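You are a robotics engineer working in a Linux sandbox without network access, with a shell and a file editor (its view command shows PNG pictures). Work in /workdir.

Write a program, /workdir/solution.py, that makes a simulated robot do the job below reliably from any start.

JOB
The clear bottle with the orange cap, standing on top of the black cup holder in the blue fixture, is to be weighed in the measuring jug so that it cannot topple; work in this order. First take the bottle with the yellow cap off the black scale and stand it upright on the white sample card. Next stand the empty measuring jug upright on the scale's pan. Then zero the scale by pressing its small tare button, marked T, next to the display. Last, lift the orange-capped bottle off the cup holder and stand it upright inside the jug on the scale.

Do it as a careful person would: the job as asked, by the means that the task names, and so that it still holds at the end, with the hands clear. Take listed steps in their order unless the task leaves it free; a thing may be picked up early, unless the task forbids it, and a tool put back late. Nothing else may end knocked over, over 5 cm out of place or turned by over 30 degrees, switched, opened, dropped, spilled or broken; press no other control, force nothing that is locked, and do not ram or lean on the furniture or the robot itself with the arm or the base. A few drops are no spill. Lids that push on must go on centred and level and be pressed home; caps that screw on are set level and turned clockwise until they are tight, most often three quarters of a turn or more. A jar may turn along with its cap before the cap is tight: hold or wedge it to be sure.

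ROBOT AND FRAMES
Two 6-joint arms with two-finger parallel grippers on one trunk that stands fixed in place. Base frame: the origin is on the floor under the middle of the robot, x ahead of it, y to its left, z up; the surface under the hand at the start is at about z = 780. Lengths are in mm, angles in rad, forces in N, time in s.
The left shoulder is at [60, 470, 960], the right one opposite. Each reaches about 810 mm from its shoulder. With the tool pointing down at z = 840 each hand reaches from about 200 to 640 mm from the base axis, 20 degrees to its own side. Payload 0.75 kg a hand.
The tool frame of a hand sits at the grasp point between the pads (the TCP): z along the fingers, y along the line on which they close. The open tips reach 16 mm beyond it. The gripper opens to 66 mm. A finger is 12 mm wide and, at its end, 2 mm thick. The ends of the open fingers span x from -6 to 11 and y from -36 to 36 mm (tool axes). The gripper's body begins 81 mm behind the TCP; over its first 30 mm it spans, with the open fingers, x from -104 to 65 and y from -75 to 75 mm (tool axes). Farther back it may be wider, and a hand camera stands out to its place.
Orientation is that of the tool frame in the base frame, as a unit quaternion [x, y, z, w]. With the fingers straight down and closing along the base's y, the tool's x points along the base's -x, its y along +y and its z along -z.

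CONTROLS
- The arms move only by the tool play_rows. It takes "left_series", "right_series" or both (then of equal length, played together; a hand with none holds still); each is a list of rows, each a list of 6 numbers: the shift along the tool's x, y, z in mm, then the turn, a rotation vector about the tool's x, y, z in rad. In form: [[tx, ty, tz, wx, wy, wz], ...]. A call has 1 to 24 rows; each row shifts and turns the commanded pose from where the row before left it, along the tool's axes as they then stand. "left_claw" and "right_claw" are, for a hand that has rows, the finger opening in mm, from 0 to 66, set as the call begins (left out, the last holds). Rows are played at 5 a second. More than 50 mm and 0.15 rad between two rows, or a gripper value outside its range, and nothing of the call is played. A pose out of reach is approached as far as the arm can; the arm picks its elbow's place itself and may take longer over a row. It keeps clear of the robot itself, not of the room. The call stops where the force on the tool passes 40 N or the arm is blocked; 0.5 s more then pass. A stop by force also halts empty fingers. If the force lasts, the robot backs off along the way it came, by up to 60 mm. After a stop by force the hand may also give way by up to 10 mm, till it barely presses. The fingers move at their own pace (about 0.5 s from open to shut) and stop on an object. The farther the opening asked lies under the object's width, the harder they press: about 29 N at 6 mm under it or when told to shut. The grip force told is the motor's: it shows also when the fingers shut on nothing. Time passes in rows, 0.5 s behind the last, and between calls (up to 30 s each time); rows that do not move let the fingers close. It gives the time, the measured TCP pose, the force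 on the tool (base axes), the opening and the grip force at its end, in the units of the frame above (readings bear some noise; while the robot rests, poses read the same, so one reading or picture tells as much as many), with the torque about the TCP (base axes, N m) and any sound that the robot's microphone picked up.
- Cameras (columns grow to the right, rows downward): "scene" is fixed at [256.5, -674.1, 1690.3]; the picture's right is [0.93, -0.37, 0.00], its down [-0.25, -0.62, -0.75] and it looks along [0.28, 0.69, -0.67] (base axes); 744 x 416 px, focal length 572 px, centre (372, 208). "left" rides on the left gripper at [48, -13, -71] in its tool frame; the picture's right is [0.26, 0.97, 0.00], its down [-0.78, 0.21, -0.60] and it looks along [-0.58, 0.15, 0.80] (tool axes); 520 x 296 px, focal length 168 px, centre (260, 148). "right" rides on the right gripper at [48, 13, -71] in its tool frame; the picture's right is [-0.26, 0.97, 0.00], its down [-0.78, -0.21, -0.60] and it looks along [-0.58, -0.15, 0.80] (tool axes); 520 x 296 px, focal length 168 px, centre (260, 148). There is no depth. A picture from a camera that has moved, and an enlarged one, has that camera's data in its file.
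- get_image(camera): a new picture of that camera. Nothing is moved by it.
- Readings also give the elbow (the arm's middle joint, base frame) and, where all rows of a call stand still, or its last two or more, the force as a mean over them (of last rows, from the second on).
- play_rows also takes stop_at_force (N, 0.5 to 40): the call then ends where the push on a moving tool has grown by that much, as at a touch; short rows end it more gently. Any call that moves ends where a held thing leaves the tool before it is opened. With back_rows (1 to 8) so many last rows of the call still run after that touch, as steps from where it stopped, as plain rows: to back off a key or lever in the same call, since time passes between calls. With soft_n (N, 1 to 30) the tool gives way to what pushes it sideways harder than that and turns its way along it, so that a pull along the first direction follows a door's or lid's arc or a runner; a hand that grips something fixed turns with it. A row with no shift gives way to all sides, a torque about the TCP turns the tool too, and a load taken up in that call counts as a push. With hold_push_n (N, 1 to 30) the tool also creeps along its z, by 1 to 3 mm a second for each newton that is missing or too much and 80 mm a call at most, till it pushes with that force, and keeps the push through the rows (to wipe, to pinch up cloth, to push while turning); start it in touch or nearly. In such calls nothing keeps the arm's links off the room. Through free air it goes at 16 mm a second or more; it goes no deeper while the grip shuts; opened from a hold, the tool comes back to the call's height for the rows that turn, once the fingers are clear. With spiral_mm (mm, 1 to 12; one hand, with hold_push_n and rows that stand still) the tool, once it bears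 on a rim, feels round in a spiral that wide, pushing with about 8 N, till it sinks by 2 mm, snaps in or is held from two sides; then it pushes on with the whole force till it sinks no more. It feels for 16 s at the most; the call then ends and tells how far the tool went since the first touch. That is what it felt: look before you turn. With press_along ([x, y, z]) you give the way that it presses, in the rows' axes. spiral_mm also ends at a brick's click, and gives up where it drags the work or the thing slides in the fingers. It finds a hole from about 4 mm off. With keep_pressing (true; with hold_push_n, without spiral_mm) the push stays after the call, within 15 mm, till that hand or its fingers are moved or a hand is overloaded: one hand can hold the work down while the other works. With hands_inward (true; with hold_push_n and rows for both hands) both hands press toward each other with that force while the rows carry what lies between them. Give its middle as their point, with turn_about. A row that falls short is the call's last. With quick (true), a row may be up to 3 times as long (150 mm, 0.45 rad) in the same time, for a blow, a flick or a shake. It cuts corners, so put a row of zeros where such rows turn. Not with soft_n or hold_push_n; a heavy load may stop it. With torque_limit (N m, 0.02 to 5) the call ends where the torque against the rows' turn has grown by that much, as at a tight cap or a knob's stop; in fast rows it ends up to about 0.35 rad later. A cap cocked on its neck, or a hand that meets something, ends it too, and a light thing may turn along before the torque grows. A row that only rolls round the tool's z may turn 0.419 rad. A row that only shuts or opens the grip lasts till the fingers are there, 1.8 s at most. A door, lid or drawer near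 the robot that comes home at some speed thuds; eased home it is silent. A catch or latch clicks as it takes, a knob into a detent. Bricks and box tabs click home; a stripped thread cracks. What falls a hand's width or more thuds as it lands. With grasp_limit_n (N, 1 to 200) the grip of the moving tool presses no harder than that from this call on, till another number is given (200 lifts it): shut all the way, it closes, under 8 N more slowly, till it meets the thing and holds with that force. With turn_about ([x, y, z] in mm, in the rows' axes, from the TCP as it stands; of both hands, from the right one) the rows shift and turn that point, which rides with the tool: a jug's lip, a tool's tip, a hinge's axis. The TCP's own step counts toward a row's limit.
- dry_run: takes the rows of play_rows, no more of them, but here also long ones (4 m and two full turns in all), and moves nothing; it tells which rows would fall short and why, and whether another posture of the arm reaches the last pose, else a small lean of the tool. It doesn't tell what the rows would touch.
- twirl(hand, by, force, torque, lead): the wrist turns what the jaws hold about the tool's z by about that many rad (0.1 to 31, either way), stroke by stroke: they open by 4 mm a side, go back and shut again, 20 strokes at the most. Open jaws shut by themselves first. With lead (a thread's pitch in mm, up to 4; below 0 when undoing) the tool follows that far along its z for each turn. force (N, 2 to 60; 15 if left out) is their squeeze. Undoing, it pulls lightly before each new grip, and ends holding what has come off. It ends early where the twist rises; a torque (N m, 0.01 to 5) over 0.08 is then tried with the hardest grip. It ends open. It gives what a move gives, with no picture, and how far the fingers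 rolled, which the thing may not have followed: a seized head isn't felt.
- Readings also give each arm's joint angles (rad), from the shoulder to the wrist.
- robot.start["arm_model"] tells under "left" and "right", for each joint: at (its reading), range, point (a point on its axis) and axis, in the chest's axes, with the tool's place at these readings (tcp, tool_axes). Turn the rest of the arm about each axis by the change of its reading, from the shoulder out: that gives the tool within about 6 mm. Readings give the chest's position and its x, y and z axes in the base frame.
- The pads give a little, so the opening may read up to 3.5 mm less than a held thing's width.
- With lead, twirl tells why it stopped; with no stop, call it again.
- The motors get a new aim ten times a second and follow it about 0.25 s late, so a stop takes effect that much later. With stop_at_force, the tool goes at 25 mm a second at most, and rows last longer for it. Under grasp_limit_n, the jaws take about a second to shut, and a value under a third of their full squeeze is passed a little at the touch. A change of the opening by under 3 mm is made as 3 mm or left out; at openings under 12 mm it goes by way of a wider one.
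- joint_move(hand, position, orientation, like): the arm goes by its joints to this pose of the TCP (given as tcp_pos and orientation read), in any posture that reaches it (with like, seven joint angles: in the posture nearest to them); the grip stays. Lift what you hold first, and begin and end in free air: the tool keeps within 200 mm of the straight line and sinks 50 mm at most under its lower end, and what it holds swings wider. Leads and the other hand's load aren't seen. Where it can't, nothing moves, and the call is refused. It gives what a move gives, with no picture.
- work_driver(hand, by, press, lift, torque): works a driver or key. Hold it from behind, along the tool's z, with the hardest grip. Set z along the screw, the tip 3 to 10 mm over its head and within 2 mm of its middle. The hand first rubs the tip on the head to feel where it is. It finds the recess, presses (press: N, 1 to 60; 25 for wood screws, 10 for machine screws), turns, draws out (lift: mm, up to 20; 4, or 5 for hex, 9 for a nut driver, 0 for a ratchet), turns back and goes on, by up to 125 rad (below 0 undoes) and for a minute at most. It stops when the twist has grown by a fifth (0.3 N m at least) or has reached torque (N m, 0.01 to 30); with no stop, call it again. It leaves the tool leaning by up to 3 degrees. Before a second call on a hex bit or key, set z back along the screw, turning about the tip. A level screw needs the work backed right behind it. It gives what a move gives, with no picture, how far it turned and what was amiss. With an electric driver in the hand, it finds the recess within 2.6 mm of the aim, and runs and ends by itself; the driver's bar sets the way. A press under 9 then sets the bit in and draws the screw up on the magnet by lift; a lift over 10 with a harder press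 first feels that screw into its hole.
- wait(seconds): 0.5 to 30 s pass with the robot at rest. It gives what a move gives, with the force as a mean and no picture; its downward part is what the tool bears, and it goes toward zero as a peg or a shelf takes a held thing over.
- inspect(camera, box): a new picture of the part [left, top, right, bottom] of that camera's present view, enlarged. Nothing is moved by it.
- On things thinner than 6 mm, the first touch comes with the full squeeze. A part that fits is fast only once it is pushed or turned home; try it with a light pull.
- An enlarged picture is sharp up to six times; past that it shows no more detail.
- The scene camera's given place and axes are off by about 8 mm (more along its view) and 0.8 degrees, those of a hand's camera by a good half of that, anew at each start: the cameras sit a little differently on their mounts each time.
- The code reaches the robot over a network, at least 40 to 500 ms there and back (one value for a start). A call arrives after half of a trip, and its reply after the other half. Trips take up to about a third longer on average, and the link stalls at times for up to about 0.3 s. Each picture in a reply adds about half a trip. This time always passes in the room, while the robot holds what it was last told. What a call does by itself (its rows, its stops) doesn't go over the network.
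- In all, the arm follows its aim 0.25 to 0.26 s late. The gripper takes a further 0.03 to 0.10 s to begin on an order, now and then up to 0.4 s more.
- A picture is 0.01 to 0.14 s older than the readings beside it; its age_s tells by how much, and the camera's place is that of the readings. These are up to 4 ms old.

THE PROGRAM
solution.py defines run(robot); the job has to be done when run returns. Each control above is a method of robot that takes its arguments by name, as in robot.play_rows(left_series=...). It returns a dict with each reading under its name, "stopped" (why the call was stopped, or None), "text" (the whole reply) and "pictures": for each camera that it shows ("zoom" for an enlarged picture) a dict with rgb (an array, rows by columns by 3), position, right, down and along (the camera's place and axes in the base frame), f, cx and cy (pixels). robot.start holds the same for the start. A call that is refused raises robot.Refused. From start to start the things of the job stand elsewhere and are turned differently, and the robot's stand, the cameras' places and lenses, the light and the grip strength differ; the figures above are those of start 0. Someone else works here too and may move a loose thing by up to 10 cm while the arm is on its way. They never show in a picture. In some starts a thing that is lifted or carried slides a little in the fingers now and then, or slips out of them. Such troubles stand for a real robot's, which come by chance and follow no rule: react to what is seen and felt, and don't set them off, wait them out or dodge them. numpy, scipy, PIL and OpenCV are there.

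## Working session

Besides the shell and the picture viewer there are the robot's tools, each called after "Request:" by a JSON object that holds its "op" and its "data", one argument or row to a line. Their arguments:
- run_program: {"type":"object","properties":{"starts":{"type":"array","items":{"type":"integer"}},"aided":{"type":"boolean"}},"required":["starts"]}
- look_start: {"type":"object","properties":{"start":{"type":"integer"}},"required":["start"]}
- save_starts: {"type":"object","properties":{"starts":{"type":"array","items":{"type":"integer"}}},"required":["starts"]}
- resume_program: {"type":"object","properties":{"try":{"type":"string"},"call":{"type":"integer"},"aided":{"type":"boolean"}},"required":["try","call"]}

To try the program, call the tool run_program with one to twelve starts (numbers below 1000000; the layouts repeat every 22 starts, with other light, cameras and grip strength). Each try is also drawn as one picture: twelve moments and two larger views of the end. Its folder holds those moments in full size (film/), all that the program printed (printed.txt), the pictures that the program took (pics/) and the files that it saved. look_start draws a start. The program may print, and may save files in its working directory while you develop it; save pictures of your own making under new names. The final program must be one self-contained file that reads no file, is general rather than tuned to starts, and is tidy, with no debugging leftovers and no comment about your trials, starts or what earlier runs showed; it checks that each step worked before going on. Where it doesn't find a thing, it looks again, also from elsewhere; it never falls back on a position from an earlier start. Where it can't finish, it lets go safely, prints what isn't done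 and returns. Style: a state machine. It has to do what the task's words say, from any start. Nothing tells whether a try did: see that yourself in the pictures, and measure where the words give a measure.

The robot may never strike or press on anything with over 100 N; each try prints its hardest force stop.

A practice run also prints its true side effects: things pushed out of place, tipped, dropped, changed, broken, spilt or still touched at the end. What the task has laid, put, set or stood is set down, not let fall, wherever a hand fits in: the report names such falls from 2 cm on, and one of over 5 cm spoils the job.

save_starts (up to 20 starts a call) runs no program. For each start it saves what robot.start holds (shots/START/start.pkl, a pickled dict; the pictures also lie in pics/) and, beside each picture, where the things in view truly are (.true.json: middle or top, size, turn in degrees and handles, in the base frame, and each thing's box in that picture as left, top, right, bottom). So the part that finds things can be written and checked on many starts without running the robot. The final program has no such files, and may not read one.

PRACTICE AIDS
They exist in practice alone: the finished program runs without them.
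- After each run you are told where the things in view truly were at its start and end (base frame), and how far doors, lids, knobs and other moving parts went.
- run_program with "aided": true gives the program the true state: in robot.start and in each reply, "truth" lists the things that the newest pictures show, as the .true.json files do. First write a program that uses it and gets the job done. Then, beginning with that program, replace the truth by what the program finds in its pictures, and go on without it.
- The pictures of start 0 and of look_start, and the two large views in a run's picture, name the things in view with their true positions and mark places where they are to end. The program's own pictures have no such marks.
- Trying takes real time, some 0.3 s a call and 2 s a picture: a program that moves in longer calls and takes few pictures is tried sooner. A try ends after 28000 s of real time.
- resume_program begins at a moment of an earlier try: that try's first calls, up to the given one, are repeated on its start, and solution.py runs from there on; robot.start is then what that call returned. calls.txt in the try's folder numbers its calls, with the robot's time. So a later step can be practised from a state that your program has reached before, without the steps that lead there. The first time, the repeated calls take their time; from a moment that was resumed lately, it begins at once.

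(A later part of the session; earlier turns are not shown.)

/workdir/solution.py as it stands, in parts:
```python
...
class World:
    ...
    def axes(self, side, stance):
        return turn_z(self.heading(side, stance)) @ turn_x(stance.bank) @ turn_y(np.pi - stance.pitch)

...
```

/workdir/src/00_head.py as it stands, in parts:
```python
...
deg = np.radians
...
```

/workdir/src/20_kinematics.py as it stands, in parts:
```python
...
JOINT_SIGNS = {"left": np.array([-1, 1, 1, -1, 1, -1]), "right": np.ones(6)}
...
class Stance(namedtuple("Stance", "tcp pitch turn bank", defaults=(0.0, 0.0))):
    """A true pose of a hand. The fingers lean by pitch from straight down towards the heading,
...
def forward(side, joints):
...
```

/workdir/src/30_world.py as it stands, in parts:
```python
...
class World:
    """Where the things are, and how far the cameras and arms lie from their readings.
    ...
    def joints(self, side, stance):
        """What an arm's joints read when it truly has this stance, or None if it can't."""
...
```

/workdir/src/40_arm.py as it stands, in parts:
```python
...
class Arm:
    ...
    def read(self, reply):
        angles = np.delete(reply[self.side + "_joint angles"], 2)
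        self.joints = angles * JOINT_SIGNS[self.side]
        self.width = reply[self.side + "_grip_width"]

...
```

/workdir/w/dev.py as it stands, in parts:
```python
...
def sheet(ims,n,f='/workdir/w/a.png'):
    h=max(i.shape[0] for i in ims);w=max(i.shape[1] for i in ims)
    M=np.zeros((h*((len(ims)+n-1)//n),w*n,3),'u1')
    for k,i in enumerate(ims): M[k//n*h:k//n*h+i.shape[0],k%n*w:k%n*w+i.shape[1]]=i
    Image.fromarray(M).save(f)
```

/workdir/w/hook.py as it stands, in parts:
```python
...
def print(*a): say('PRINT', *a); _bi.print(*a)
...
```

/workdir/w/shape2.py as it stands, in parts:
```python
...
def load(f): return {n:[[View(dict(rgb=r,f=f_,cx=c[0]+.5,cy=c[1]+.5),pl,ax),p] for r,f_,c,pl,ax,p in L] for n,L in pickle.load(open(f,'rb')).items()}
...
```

```bash
cd /workdir; python3 w/rep.py 012 | cut -c1-520; echo; awk '/== place_jug/{f=1} f{print; n++} n>16{exit}' runs/012_start2/log.txt | cut -c1-150; echo; grep -B8 -A6 STOPPED runs/012_start21/log.txt | cut -c1-150; grep -n -m3 -E 'stopped|force' runs/012_start21/calls.txt | cut -c1-300; head -3 runs/012_start21/calls.txt | cut -c1-300
```

```text
012_start10 Y8 J6 O2 clear_sca@35 place_jug@68 MOVED J in  [-50, 39, 0, -1, 0] MOVED J in  [-9, 7, 0, 0, 0] place_jug@75 tare@105 <click> place_bot@125 review@163 "The job is done." end t 307.6 calls 167 cpu 51.587588237
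012_start14 Y2 J3 O3 clear_sca@36 place_jug@65 tare@97 <click> place_bot@115 review@150 "The job is done." end t 287.7 calls 154 cpu 44.862167813
012_start15 Y3 J6 O8 clear_sca@36 place_jug@66 tare@100 <click> place_bot@122 review@164 "The job is done." end t 300.1 calls 169 cpu 48.228878357
012_start17 Y2 J4 O8 clear_sca@36 place_jug@67 tare@99 <click> "TARE: the right arm was stopped: stopped in row 2 (right hand):" recover@113 tare@119 <click> "TARE: the right arm was stopped: stopped in row 2 (right hand):" recover@134 tare@140 <click> "TARE: the right arm was stopped: stopped in row 2 (right hand):" recover@153 tare@159 <click> place_bot@177 "PLACE_BOTTLE: the right arm was stopped: out of reach" recover@197 <thud> MOVED O in  [-27, 12, -255, 10, 0] review@204 "The job is done." end t 410.8 calls 
012_start2 Y3 J358 O667 clear_sca@35 place_jug@66 MOVED J in  [6, 63, 0, -1, 0] MOVED J in  [1, 9, 0, -1, 0] place_jug@74 "PLACE_JUG: the right arm was stopped: stopped in row 5 (right ha" recover@87 MOVED J in  [3, -2, -31, 3, -3] place_jug@95 TILT J 5 in pick_up "PLACE_JUG: the right arm was stopped: stopped in row 5 (right ha" recover@107 MOVED J in  [-3, 2, -36, 4, -4] place_jug@115 "PLACE_JUG: the right arm was stopped: stopped in row 5 (right ha" recover@127 MOVED J in  [3, 6, -32, 1, -2] place_jug@135 "PLACE
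012_start20 Y2 J6 O495 clear_sca@35 place_jug@66 tare@101 <click> "TARE: the display does not show zero" recover@124 tare@129 <click> "TARE: the display does not show zero" recover@148 tare@154 <click> "TARE: the display does not show zero" recover@174 tare@179 <click> "TARE: the display does not show zero" recover@199 tare@205 <click> "TARE: the display does not show zero" recover@224 tare@229 <click> "TARE: the display does not show zero" recover@248 give_up@253 "Not done: zero the scale" "Not done: stand the ora
012_start21 Y5 J7 O1 clear_sca@36 place_jug@65 MOVED J in  [-33, -68, 0, 1, 0] place_jug@71 tare@106 <click> place_bot@125 "PLACE_BOTTLE: the right arm was stopped: stopped in row 5 (right" recover@137 "RECOVER: the right arm was stopped: stopped in row 4 (right hand" recover@139 place_bot@145 review@180 "The job is done." end t 327.7 calls 184 cpu 55.056764649
012_start5 Y4 J7 O4 clear_sca@40 place_jug@77 tare@108 <click> place_bot@127 review@166 "The job is done." end t 357.4 calls 170 cpu 49.749552093

== place_jug t=108 call=66 cpu=31
   glide l [431.0, 252.0, 1120.0] p70 t0 miss [-2.   1.8  5.1] w 65.5 c 67
   jump l [214.0, 654.0, 1120.0] p0 t0 miss [ 0.6 -0.   1.9]
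   jump r [299.0, -113.0, 1120.0] p30 t-15 miss [-0.1 -0.1  1.8]
      truth J [373.0, 157.0, 852.0, -163.0, 0.0, 780.0] 
      truth J [374.0, 166.0, 852.0, -164.0, 0.0, 780.0] 
   glide r [396.0, 31.0, 974.0] p30 t-15 miss [ 0.6 -2.  -1.3] w 66.1 c 71
    put J [388.4 171.3 925.2 197.4]
  look right c 74 seen SCJYO Js+1.99/1.0 Jz+1.44/1.0 Ch+1.39/1.0 Jh-0.54/0.4 Yh+1.06/1.0
    new sJ[0.0, 0.0, -0.0] rC[-0.3, 0.3, 0.3] rY[0.3, 0.3, 0.8] rms [0.27, 0.2, 0.67]
    at S[293, -191, 798, 0] C[586, 163, 782, 169] J[388, 172, 925, 197] Y[587, 160, 966, 0] O[771, -374, 1199, 0]
    err [-2.3 -2.4  1. ] [-0.2  0.  -0.   1.3 -0.9  0.5  0.1 -0.   0. ] mount [ 3.9 -2.4  2. ] 2.26
== place_jug t=126 call=74 cpu=34
   glide r [299.0, -113.0, 1120.0] p30 t-15 miss [ 0.1  0.8 -3.9] w 66.1 c 76
   jump r [280.0, -100.0, 1120.0] p42 t-15 miss [-0.3 -0.3  2.8]
   glide r [397.0, 97.0, 966.0] p42 t-15 miss [0.7 1.3 1.3] w 66.1 c 79
  look right c 81 seen SCJYO Ch-1.48/1.0 Jh-0.82/0.5 Yh+1.09/1.0

 - pick_up t=227 call=131
   glide r [724.0, -295.0, 1202.0] p90 t0 miss [ 0.1 -1.   0.9] w 65.5 c 132
   glide r [751.0, -288.0, 1202.0] p90 t0 miss [ 1.4 -3.1  0.2] w 65.5 c 133
   glide r [764.0, -284.0, 1202.0] p90 t0 miss [-0.5  1.2 -1.3] w 65.5 c 134
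   claw 0 40.0 miss [-0.2  1.1 -1.2]
 - carry t=235 call=135
      truth O [768.0, -272.0, 1130.0, -121.0, 1.0, 1033.0] 
   glide r [764.0, -284.0, 1220.0] p90 t0 miss [ 0.1  2.5 -2.3] w 39.8 c 136
  STOPPED time: 237.5 | left_tcp_pos: [266.6, 580.3, 1123.9] | left_orientation: [-0.163, 0.985, 0.052, -0.002] | left_force: [3.0, 1.1, 5.5] | left_t
      truth O [766.0, -274.0, 1113.0, -121.0, 1.0, 1017.0] 
PRINT PLACE_BOTTLE: the right arm was stopped: stopped in row 5 (right hand): the force on the tool passed its limit at 40 N (the readings are from af
== recover t=238 call=137 cpu=48
      truth O [765.0, -274.0, 1111.0, -127.0, 0.0, 1016.0] 
   claw 66 65.9 miss [0.  0.  0.8]
  STOPPED time: 240.2 | left_tcp_pos: [266.6, 580.3, 1123.7] | left_orientation: [-0.163, 0.985, 0.052, -0.002] | left_force: [2.8, 1.1, 3.6] | left_t
PRINT RECOVER: the right arm was stopped: stopped in row 4 (right hand): the force on the tool passed its limit at 40 N (the readings are from after t
== recover t=240 call=139 cpu=48
   jump l [278.0, 571.0, 1120.0] p0 t0 miss [-4.4 -2.7  3.5]
   glide r [476.0, -359.0, 1205.0] p90 t0 miss [-5.4 -1.6  9.5] w 65.9 c 142
   jump r [214.0, -654.0, 1120.0] p0 t0 miss [-1.2  2.4  3. ]
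    put O [ 764.7 -283.9 1199.5    0. ]
1 1.3 s joint_move
2 3.1 s joint_move
3 3.1 s get_image
```

```bash
cd /workdir && grep -B9 -A2 'out of reach' runs/012_start17/log.txt | cut -c1-130 | head -16; echo; grep -m1 -B7 STOPPED runs/012_start2/log.txt | cut -c1-130; python3 - <<'E'
exec(open('/workdir/w/dev.py').read())
np.set_printoptions(precision=2)
W=World()
for t,p in (([420,120,915],42),([420,120,960],42),([399,-309,1150],90),([399,-309,1050],90),([399,-309,990],90),([399,-309,990],84),([764,-284,1202],90),([764,-284,1220],90)):
    print(t,p,W.joints('right',Stance(np.array(t,float),deg(p))))
import glob
fs=sorted(glob.glob('runs/012_start20/v*_z.pkl'));print(fs[-4:], glob.glob('runs/012_start20/ink*')[:3])
ims=[cv2.imdecode(pickle.load(open(f,'rb'))['jpg'],1) for f in sorted(glob.glob('runs/012_start20/v12[0-4]*.pkl'))]
ims+=[cv2.imread(f) for f in sorted(glob.glob('runs/012_start20/ink*'))[:2]]
sheet([cv2.resize(i,(520,296)) for i in ims],3)
E
```

```text
   claw 0 38.4 miss [ 1.1 -1.4 -1.9]
 - carry t=377 call=192
      truth O [766.0, -311.0, 1126.0, 102.0, 0.0, 1031.0] 
   glide r [767.0, -318.0, 1220.0] p90 t0 miss [-0.8  1.8 -4.4] w 38.4 c 193
      truth O [724.0, -321.0, 1140.0, 102.0, 1.0, 1044.0] 
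   glide r [723.0, -327.0, 1238.0] p90 t0 miss [ 2.   2.2 -7.9] w 38.4 c 194
      truth O [597.0, -319.0, 1155.0, 105.0, 1.0, 1059.0] 
      truth O [419.0, -317.0, 1153.0, 113.0, 1.0, 1057.0] 
  STOPPED time: 394.0 | left_tcp_pos: [206.4, 661.5, 1123.9] | left_orientation: [-0.422, 0.906, 0.038, -0.006] | left_force: [-0.
PRINT PLACE_BOTTLE: the right arm was stopped: out of reach
== recover t=394 call=197 cpu=45
  SOUND 396.3 heard thud

   glide r [422.0, 124.0, 924.0] p42 t-15 miss [ 0.4 -0.5 -1.1] w 66.1 c 83
   glide r [429.0, 131.0, 914.0] p42 t-15 miss [-0.5  0.3 -0.6] w 66.1 c 84
      truth J [372.0, 169.0, 856.0, -164.0, 4.0, 778.0] 
   claw 0 3.5 miss [ 0.7 -0.4 -1. ]
 - carry t=155 call=85
      truth J [372.0, 168.0, 892.0, -164.0, 4.0, 814.0] 
   glide r [429.0, 131.0, 958.0] p42 t-15 miss [ 0.  -0.1 -8.6] w 3.5 c 86
  STOPPED time: 158.4 | left_tcp_pos: [215.8, 654.2, 1125.9] | left_orientation: [-0.415, 0.909, 0.004, 0.019] | left_force: [0.0,
[420, 120, 915] 42 [1.02 0.83 0.92 0.   0.66 0.  ]
[420, 120, 960] 42 [1.02 0.81 0.82 0.   0.78 0.  ]
[399, -309, 1150] 90 [ 0.44 -0.56  2.46  0.   -0.33  0.  ]
[399, -309, 1050] 90 [ 0.44 -0.31  2.67  0.   -0.79  0.  ]
[399, -309, 990] 90 [ 0.44 -0.04  2.74  0.   -1.13  0.  ]
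[399, -309, 990] 84 [ 0.44 -0.14  2.72  0.   -0.91  0.  ]
[764, -284, 1202] 90 [0.26 0.66 0.77 0.   0.14 0.  ]
[764, -284, 1220] 90 [0.26 0.68 0.67 0.   0.22 0.  ]
['runs/012_start20/v205_scene_z.pkl', 'runs/012_start20/v210_scene_z.pkl', 'runs/012_start20/v224_scene_z.pkl', 'runs/012_start20/v248_scene_z.pkl'] ['runs/012_start20/ink199.png', 'runs/012_start20/ink248.png', 'runs/012_start20/ink224.png']
```

View /workdir/w/a.png

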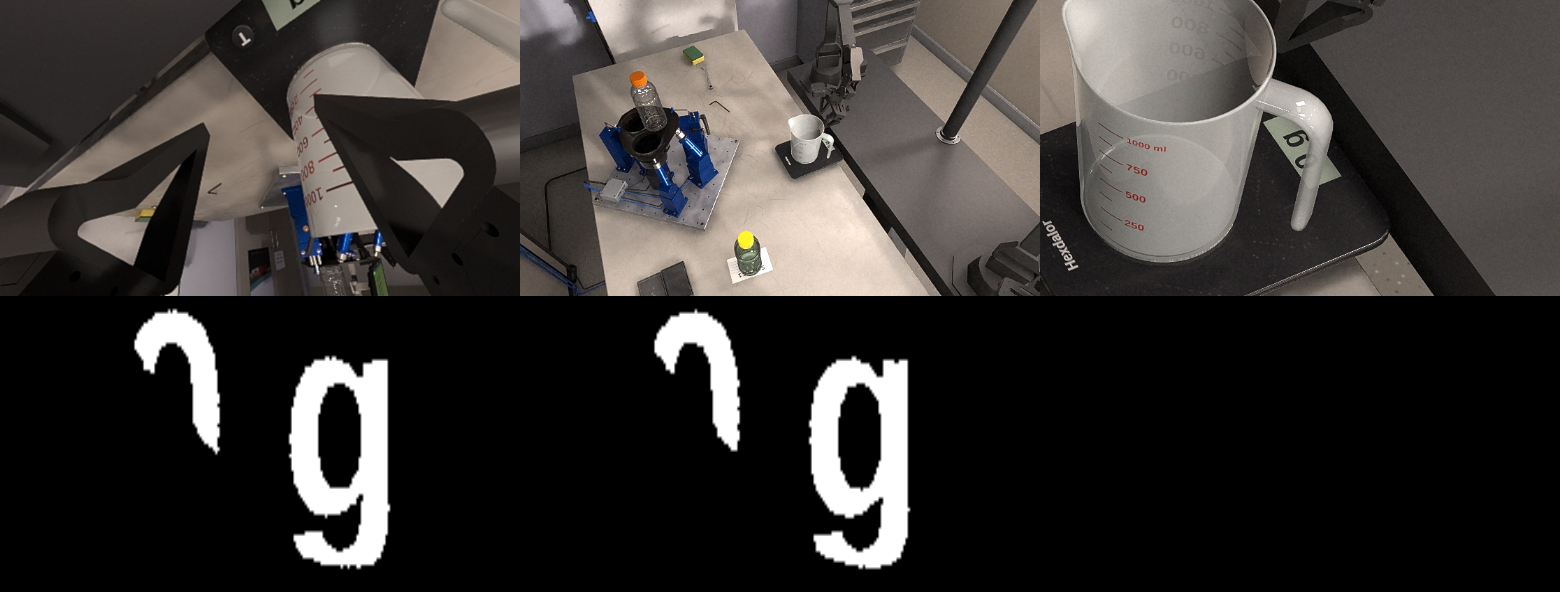

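```bash
cd /workdir && cat > w/exp_head.py <<'E'

np.set_printoptions(precision=2, suppress=True, linewidth=200)
def show(tag, r, side='right'):
    q=np.delete(r[side+'_joint angles'],2)
    print(tag, 't',r['time'], 'tcp',np.round(r[side+'_tcp_pos']), 'F',np.round(r[side+'_force']), 'q',q, 'STOP' if r.get('stopped') else '', [k for k in r if 'reach' in k])
    return q
def jm(robot, q, side='right'):
    p=forward(side,np.array(q))
    return robot.joint_move(hand=side,position=p.tcp.tolist(),orientation=Rotation.from_matrix(p.axes).as_quat().tolist(),like=np.insert(np.array(q)*JOINT_SIGNS[side],2,0.).tolist())
def rows(robot,a,b,n,side='right',**k):
    ps=[forward(side,q) for q in np.linspace(a,b,n+1)]
    R=[[*map(float,(b.tcp-a.tcp)@a.axes),*map(float,Rotation.from_matrix(a.axes.T@b.axes).as_rotvec())] for a,b in zip(ps,ps[1:])]
    return robot.play_rows(**{side+'_series':R},**k)
E
cat src/00_head.py src/20_kinematics.py w/exp_head.py > solution.py; cat >> solution.py <<'E'
def run(robot):
    q=show('start',robot.start)
    q0=q-[0,.04,.015,0,.01,0]+np.array([0,0,0,0,.03,0])
    show('jm0',jm(robot,q0))
    d=np.array([0,-.17,.28,0,-.11,0])
    show('jm in',jm(robot,q0+d))
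    show('jm out',jm(robot,q0))
    show('jm in',jm(robot,q0+d))
    show('jm out',jm(robot,q0))
    for k in range(4):
        show('slow in',r:=rows(robot,q0+d*k/4,q0+d*(k+1)/4,12))
        if r['stopped']: break
    show('jm in',jm(robot,q0+d))
    for k in range(4):
        show('slow out',r:=rows(robot,q0+d*(1-k/4),q0+d*(1-(k+1)/4),12))
        if r['stopped']: break
    show('jm out',jm(robot,q0))
    a=q0+[0,-.17,0,0,.17,0]
    show('shoulder',rows(robot,q0,a,8))
    show('elbow',rows(robot,a,q0+d,8))
    b=np.array([.44,-.72,2.2,q0[3],np.pi/2+.72-2.2,q0[5]])
    show('far',jm(robot,b))
E
```

```text
(no output)
```

Request:
{"op": "resume_program", "data": {
  "try": "012_start21",
  "call": 136
}}

```text
start 21: the program ran to its end; ended at 265 s after 16 calls; force stops 2, the hardest at 40 N; side effects: bottle/cap is still touched; picture: runs/013_start21/film.png
truly, at the start (base frame, mm): spare bottle with the yellow cap middle [398.0, -23.0, 893.0], turned -90.0 degrees; test card top [569.0, 169.0, 782.0], turned -165.0 degrees; measuring jug middle [360.0, 305.0, 852.0], turned -27.0 degrees; bench scale pan top [398.0, -23.0, 798.0], turned -90.0 degrees; bench scale tare button middle [294.0, -78.0, 799.0], slid to -0.0 (shut 0.0, open 2.0); plastic bottle middle [767.0, -274.0, 1111.0], turned -121.0 degrees; jug top [347.0, 312.0, 784.0], turned -27.0 degrees; bottle cap middle [650.0, 667.0, 1000.0], turned -60.0 degrees; hex key middle [520.0, -510.0, 782.0], turned -70.0 degrees
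truly, at the end (base frame, mm): spare bottle with the yellow cap middle [563.0, 168.0, 878.0], turned -65.0 degrees; test card top [569.0, 169.0, 782.0], turned -165.0 degrees; measuring jug middle [418.0, -32.0, 870.0], turned -25.0 degrees; bench scale pan top [398.0, -23.0, 798.0], turned -90.0 degrees; plastic bottle middle [378.0, -314.0, 1154.0], turned -112.0 degrees; jug top [404.0, -26.0, 802.0], turned -25.0 degrees; bottle cap middle [380.0, -314.0, 1243.0], turned -112.0 degrees; bottle cap middle [650.0, 667.0, 1000.0], turned -60.0 degrees; front probe tip middle [725.0, -254.0, 1004.0], slid to 3.3 (shut 0.0, open 4.0)
truly, parts that move: bench scale tare button slides from 0 (shut) to 2 (open) mm: -0 at the start, -0 to 2 on the way, -0 at the end; front probe tip slides from 0 (shut) to 4 (open) mm: 3.2 at the start, 3.2 to 3.3 on the way, 3.3 at the end; rear hold-down finger turns from 0 (shut) to 80 (open) degrees: -0 at the start, -0 to -0 on the way, -0 at the end; rear steel lock screw turns from 0 (shut) to 180 (open) degrees: 0 at the start, 0 to 0 on the way, 0 at the end
start t 236.0 tcp [ 766. -281. 1221.] F [-36.  -8. -14.] q [ 0.26  0.7   0.63  0.06  0.23 -0.1 ]  []
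jm0 t 236.8 tcp [ 766. -282. 1219.] F [-16.  -5. -13.] q [ 0.26  0.7   0.62  0.05  0.26 -0.09]  []
jm in t 237.8 tcp [ 759. -283. 1217.] F [-31.  -7. -13.] q [ 0.26  0.66  0.71  0.07  0.22 -0.12] STOP []
jm out t 238.7 tcp [ 758. -283. 1239.] F [-34.  -8. -14.] q [ 0.26  0.67  0.64  0.07  0.25 -0.11]  []
jm in t 239.8 tcp [ 741. -289. 1219.] F [32.  6.  9.] q [ 0.26  0.55  0.89  0.05  0.15 -0.1 ]  []
jm out t 240.9 tcp [ 758. -283. 1239.] F [-33.  -6. -14.] q [ 0.26  0.67  0.63  0.05  0.26 -0.1 ]  []
slow in t 243.8 tcp [ 761. -282. 1219.] F [33.  8. 11.] q [ 0.26  0.67  0.68  0.07  0.24 -0.11]  []
slow in t 245.2 tcp [ 762. -282. 1212.] F [-2. -0. -0.] q [ 0.26  0.67  0.7   0.07  0.23 -0.12] STOP []
jm in t 246.2 tcp [ 742. -289. 1220.] F [32.  7.  9.] q [ 0.26  0.55  0.89  0.05  0.15 -0.09]  []
slow out t 249.1 tcp [ 739. -289. 1238.] F [-26.  -5. -13.] q [ 0.26  0.55  0.84  0.05  0.17 -0.09]  []
slow out t 252.1 tcp [ 744. -286. 1241.] F [-30.  -4. -11.] q [ 0.26  0.58  0.78  0.09  0.2  -0.13]  []
slow out t 255.1 tcp [ 751. -285. 1241.] F [-33.  -7. -14.] q [ 0.26  0.63  0.7   0.07  0.22 -0.12]  []
slow out t 258.1 tcp [ 758. -283. 1239.] F [-34.  -8. -14.] q [ 0.26  0.67  0.64  0.07  0.25 -0.12]  []
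jm out t 258.9 tcp [ 758. -283. 1239.] F [-34.  -8. -14.] q [ 0.26  0.67  0.63  0.07  0.25 -0.11]  []
shoulder t 261.0 tcp [ 721. -292. 1294.] F [ -1.  -0. -10.] q [ 0.26  0.55  0.62  0.05  0.42 -0.1 ]  []
elbow t 263.2 tcp [ 739. -290. 1224.] F [29.  5.  9.] q [ 0.26  0.54  0.9   0.04  0.15 -0.09]  []
far t 265.4 tcp [ 379. -320. 1244.] F [10.  3.  9.] q [ 0.44 -0.7   2.2  -0.04  0.1  -0.01]  []
```

```bash
cd /workdir && sed -n '193,199p' runs/012_start17/calls.txt; cat src/00_head.py src/20_kinematics.py w/exp_head.py > solution.py; cat >> solution.py <<'E'
def run(robot):
    q=show('start',robot.start)
    print(robot.start['text'][-420:])
    print(forward('right',q).tcp)
E
```

```text
193 378.9 s play_rows
194 382.3 s play_rows
195 387.8 s play_rows
196 393.2 s play_rows
197 394.0 s play_rows
198 396.3 s play_rows
199 400.9 s play_rows
```

Request:
{"op": "resume_program", "data": {
  "try": "012_start17",
  "call": 197
}}

```text
start 17: the program ran to its end; ended at 394 s after 0 calls; force stops 3, the hardest at 44 N; side effects: bottle/cap is still touched; picture: runs/014_start17/film.png
truly, at the start (base frame, mm): spare bottle with the yellow cap middle [398.0, -312.0, 893.0], turned -90.0 degrees; test card top [571.0, 70.0, 782.0], turned 114.0 degrees; measuring jug middle [287.0, -54.0, 852.0], turned -177.0 degrees; bench scale pan top [398.0, -312.0, 798.0], turned -90.0 degrees; bench scale tare button middle [294.0, -367.0, 799.0], slid to -0.0 (shut 0.0, open 2.0); plastic bottle middle [768.0, -314.0, 1111.0], turned 102.0 degrees; jug top [302.0, -53.0, 784.0], turned -177.0 degrees; bottle cap middle [398.0, -312.0, 983.0], turned -90.0 degrees; bottle cap middle [650.0, 378.0, 1000.0], turned -60.0 degrees; sample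 bottle two middle [610.0, 498.0, 875.0], turned -98.0 degrees
truly, at the end (base frame, mm): spare bottle with the yellow cap middle [569.0, 70.0, 878.0], turned -69.0 degrees; test card top [571.0, 70.0, 782.0], turned 114.0 degrees; measuring jug middle [387.0, -298.0, 870.0], turned 134.0 degrees; plastic bottle middle [413.0, -317.0, 1152.0], turned 113.0 degrees; bottle cap middle [412.0, -317.0, 1241.0], turned 113.0 degrees; clamp lever middle [624.0, -295.0, 954.0], turned to 0.0 degrees (shut 0.0, open 75.0); front hold-down finger middle [696.0, -320.0, 1019.0], turned to 0.0 degrees (shut 0.0, open 80.0); black star knob middle [669.0, -276.0, 960.0], turned to 0.0 degrees (shut 0.0, open 270.0)
truly, parts that move: bench scale tare button slides from 0 (shut) to 2 (open) mm: -0 at the start, -0 to 2 on the way, -0 at the end; front hold-down finger turns from 0 (shut) to 80 (open) degrees: 0 at the start, 0 to 0 on the way, 0 at the end; clamp lever turns from 0 (shut) to 75 (open) degrees: 0 at the start, 0 to 0 on the way, 0 at the end; black star knob turns from 0 (shut) to 270 (open) degrees: 0 at the start, 0 to 0 on the way, 0 at the end; rear hold-down finger turns from 0 (shut) to 80 (open) degrees: -0 at the start, -0 to -0 on the way, -0 at the end
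start t 394.3 tcp [ 414. -313. 1236.] F [9. 4. 4.] q [ 0.41 -0.57  2.16  0.36  0.   -0.34]  ['right hand out of reach, approached as far as the arm can']
.0, 2.159, 0.365, 0.003, -0.342]
right_elbow: [-43.1, -514.9, 1245.0]
right hand out of reach, approached as far as the arm can: row 2 (row 2: the arm can't take that pose from this posture; short by 7.0 mm and 0.0 rad)
right joints allow a turn about the tool's z of: [5.934, -6.109]
chest position: [0.0, -0.1, 959.9]
chest axes: [[1.0, 0.0, 0.0], [0.0, 1.0, 0.0], [0.0, 0.0, 1.0]]
stops so far: 3, the hardest at 44 N
[ 414.59 -313.54 1235.49]
```

```bash
cd /workdir && for r in 012_start15 011_start11; do echo "### $r"; awk '/== place_bottle/{f=1} /== review/{exit} f{print}' runs/$r/log.txt | grep -E 'truth|put|at S|claw|relax|^ - ' | cut -c1-110 | tr -s ' ' | awk 'NR<9 || /put_down/ || g{if(/put_down/)g=1; print}' ; grep 'truth J' runs/$r/log.txt | tail -1; done; awk '/== place_jug/{f=1} /== tare/{exit} f{print}' runs/011_start11/log.txt | grep -E 'truth|claw 0|glide' | cut -c1-90 | tr -s ' ' | sed -n '6,20p'
```

```text
### 012_start15
 at S[295, -94, 798, 0] C[665, 263, 782, 295] J[402, -99, 943, 118] Y[664, 260, 966, 0] O[740, -259, 1200, 
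 - pick_up t=235 call=133
 truth O [740.0, -257.0, 1112.0, -74.0, 2.0, 1015.0] 
 claw 0 38.4 miss [ 0.8 1.5 -0.1]
 - carry t=244 call=137
 truth O [740.0, -252.0, 1131.0, -72.0, 1.0, 1034.0] 
 truth O [696.0, -265.0, 1146.0, -73.0, 1.0, 1049.0] 
 truth O [566.0, -200.0, 1154.0, -63.0, 1.0, 1058.0] 
 - put_down t=263 call=143
 truth O [404.0, -105.0, 1056.0, -44.0, 1.0, 960.0] 
 truth O [405.0, -103.0, 1019.0, -44.0, 1.0, 922.0] 
 truth O [404.0, -103.0, 964.0, -43.0, 1.0, 867.0] 
 truth O [404.0, -102.0, 915.0, -43.0, 1.0, 819.0] 
 truth O [406.0, -103.0, 911.0, -44.0, 1.0, 815.0] 
 truth O [407.0, -103.0, 907.0, -44.0, 1.0, 811.0] 
 truth O [406.0, -103.0, 903.0, -44.0, 1.0, 806.0] 
 truth O [406.0, -103.0, 900.0, -44.0, 1.0, 803.0] 
 truth O [406.0, -103.0, 898.0, -43.0, 1.0, 802.0] 
 - release t=278 call=154
 relax [401.0, -102.0, 986.0] p90 t0 miss [-0. -0. 1.]
 truth O [407.0, -102.0, 898.0, -46.0, 1.0, 802.0] 
 claw 39.1 39.8 miss [0.3 0.3 1.3]
 claw 43.1 42.8 miss [0.3 0.3 1.3]
 truth O [409.0, -102.0, 897.0, -46.0, 0.0, 802.0] 
 claw 48.1 47.9 miss [0.3 0.3 1.3]
 claw 66.0 66.0 miss [0.3 0.3 1.3]
 put O [402.7 -99.3 985.5 30.2]
 at S[295, -94, 798, 0] C[665, 262, 782, 295] J[401, -99, 943, 118] Y[664, 260, 966, 0] O[409, -99, 986, 0]
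      truth J [394.0, -88.0, 870.0, 118.0, 0.0, 798.0] 
### 011_start11
 at S[295, -70, 798, 0] C[648, 311, 782, 126] J[398, -73, 943, 115] Y[647, 316, 966, 0] O[745, -273, 1200, 
 - pick_up t=222 call=126
 claw 0 39.8 miss [ 1.2 -0.3 -1.2]
 - carry t=230 call=130
 truth O [748.0, -283.0, 1129.0, 47.0, 1.0, 1033.0] 
 truth O [707.0, -293.0, 1135.0, 47.0, 1.0, 1039.0] 
 truth O [563.0, -195.0, 1155.0, 60.0, 2.0, 1058.0] 
 truth O [403.0, -80.0, 1157.0, 80.0, 2.0, 1060.0] 
 - put_down t=248 call=137
 truth O [404.0, -77.0, 1058.0, 80.0, 1.0, 961.0] 
 truth O [400.0, -75.0, 1019.0, 81.0, 1.0, 924.0] 
 truth O [403.0, -76.0, 966.0, 80.0, 1.0, 870.0] 
 truth O [400.0, -73.0, 915.0, 81.0, 1.0, 819.0] 
 truth O [401.0, -75.0, 915.0, 81.0, 1.0, 819.0] 
 truth O [402.0, -75.0, 913.0, 80.0, 1.0, 816.0] 
 truth O [403.0, -75.0, 910.0, 80.0, 1.0, 813.0] 
 truth O [402.0, -75.0, 905.0, 80.0, 1.0, 809.0] 
 truth O [402.0, -75.0, 901.0, 80.0, 1.0, 805.0] 
 truth O [403.0, -75.0, 898.0, 80.0, 1.0, 802.0] 
 - release t=267 call=149
 relax [397.0, -77.0, 985.0] p90 t0 miss [-0.1 0.1 -0.8]
 claw 40.8 41.1 miss [0.4 0.2 1.3]
 truth O [405.0, -74.0, 897.0, 80.0, 0.0, 802.0] 
 claw 44.8 45.0 miss [0.5 0.2 0.7]
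 claw 49.8 50.2 miss [0.5 0.2 0.7]
 claw 66.0 66.0 miss [0.4 0.2 1.3]
 put O [399.4 -74.6 985.5 33.4]
 at S[295, -70, 798, 0] C[648, 310, 782, 126] J[398, -74, 943, 115] Y[647, 316, 966, 0] O[403, -69, 986, 0]
      truth J [392.0, -66.0, 870.0, 113.0, 0.0, 798.0] 
 glide l [271.0, 126.0, 914.0] p30 t15 miss [ 0.6 0.2 -1. ] w 65.8 c 75
 truth J [302.0, 164.0, 856.0, 174.0, 4.0, 776.0] 
 claw 0 3.4 miss [ 1.5 -0.2 -0.9]
 truth J [300.0, 165.0, 897.0, 174.0, 4.0, 818.0] 
 glide l [271.0, 126.0, 957.0] p30 t15 miss [-0.6 -0.2 -3.7] w 3.4 c 77
 truth J [342.0, 75.0, 898.0, 148.0, 4.0, 818.0] 
 truth J [377.0, -20.0, 896.0, 122.0, 5.0, 816.0] 
 truth J [392.0, -67.0, 896.0, 110.0, 5.0, 815.0] 
 glide l [343.0, -55.0, 957.0] p30 t-45 miss [-0.9 0.7 -5.6] w 3.4 c 80
 truth J [390.0, -66.0, 887.0, 110.0, 4.0, 807.0] 
 glide l [343.0, -55.0, 947.0] p30 t-45 miss [-1.9 1.1 -4.4] w 3.4 c 83
 truth J [395.0, -66.0, 890.0, 111.0, 5.0, 809.0] 
 glide l [343.0, -55.0, 947.0] p30 t-45 miss [ 2. 0.5 -2. ] w 3.4 c 84
 truth J [394.0, -66.0, 886.0, 110.0, 5.0, 805.0] 
 glide l [343.0, -55.0, 943.0] p30 t-45 miss [ 0.2 1.1 -2. ] w 3.4 c 85
```

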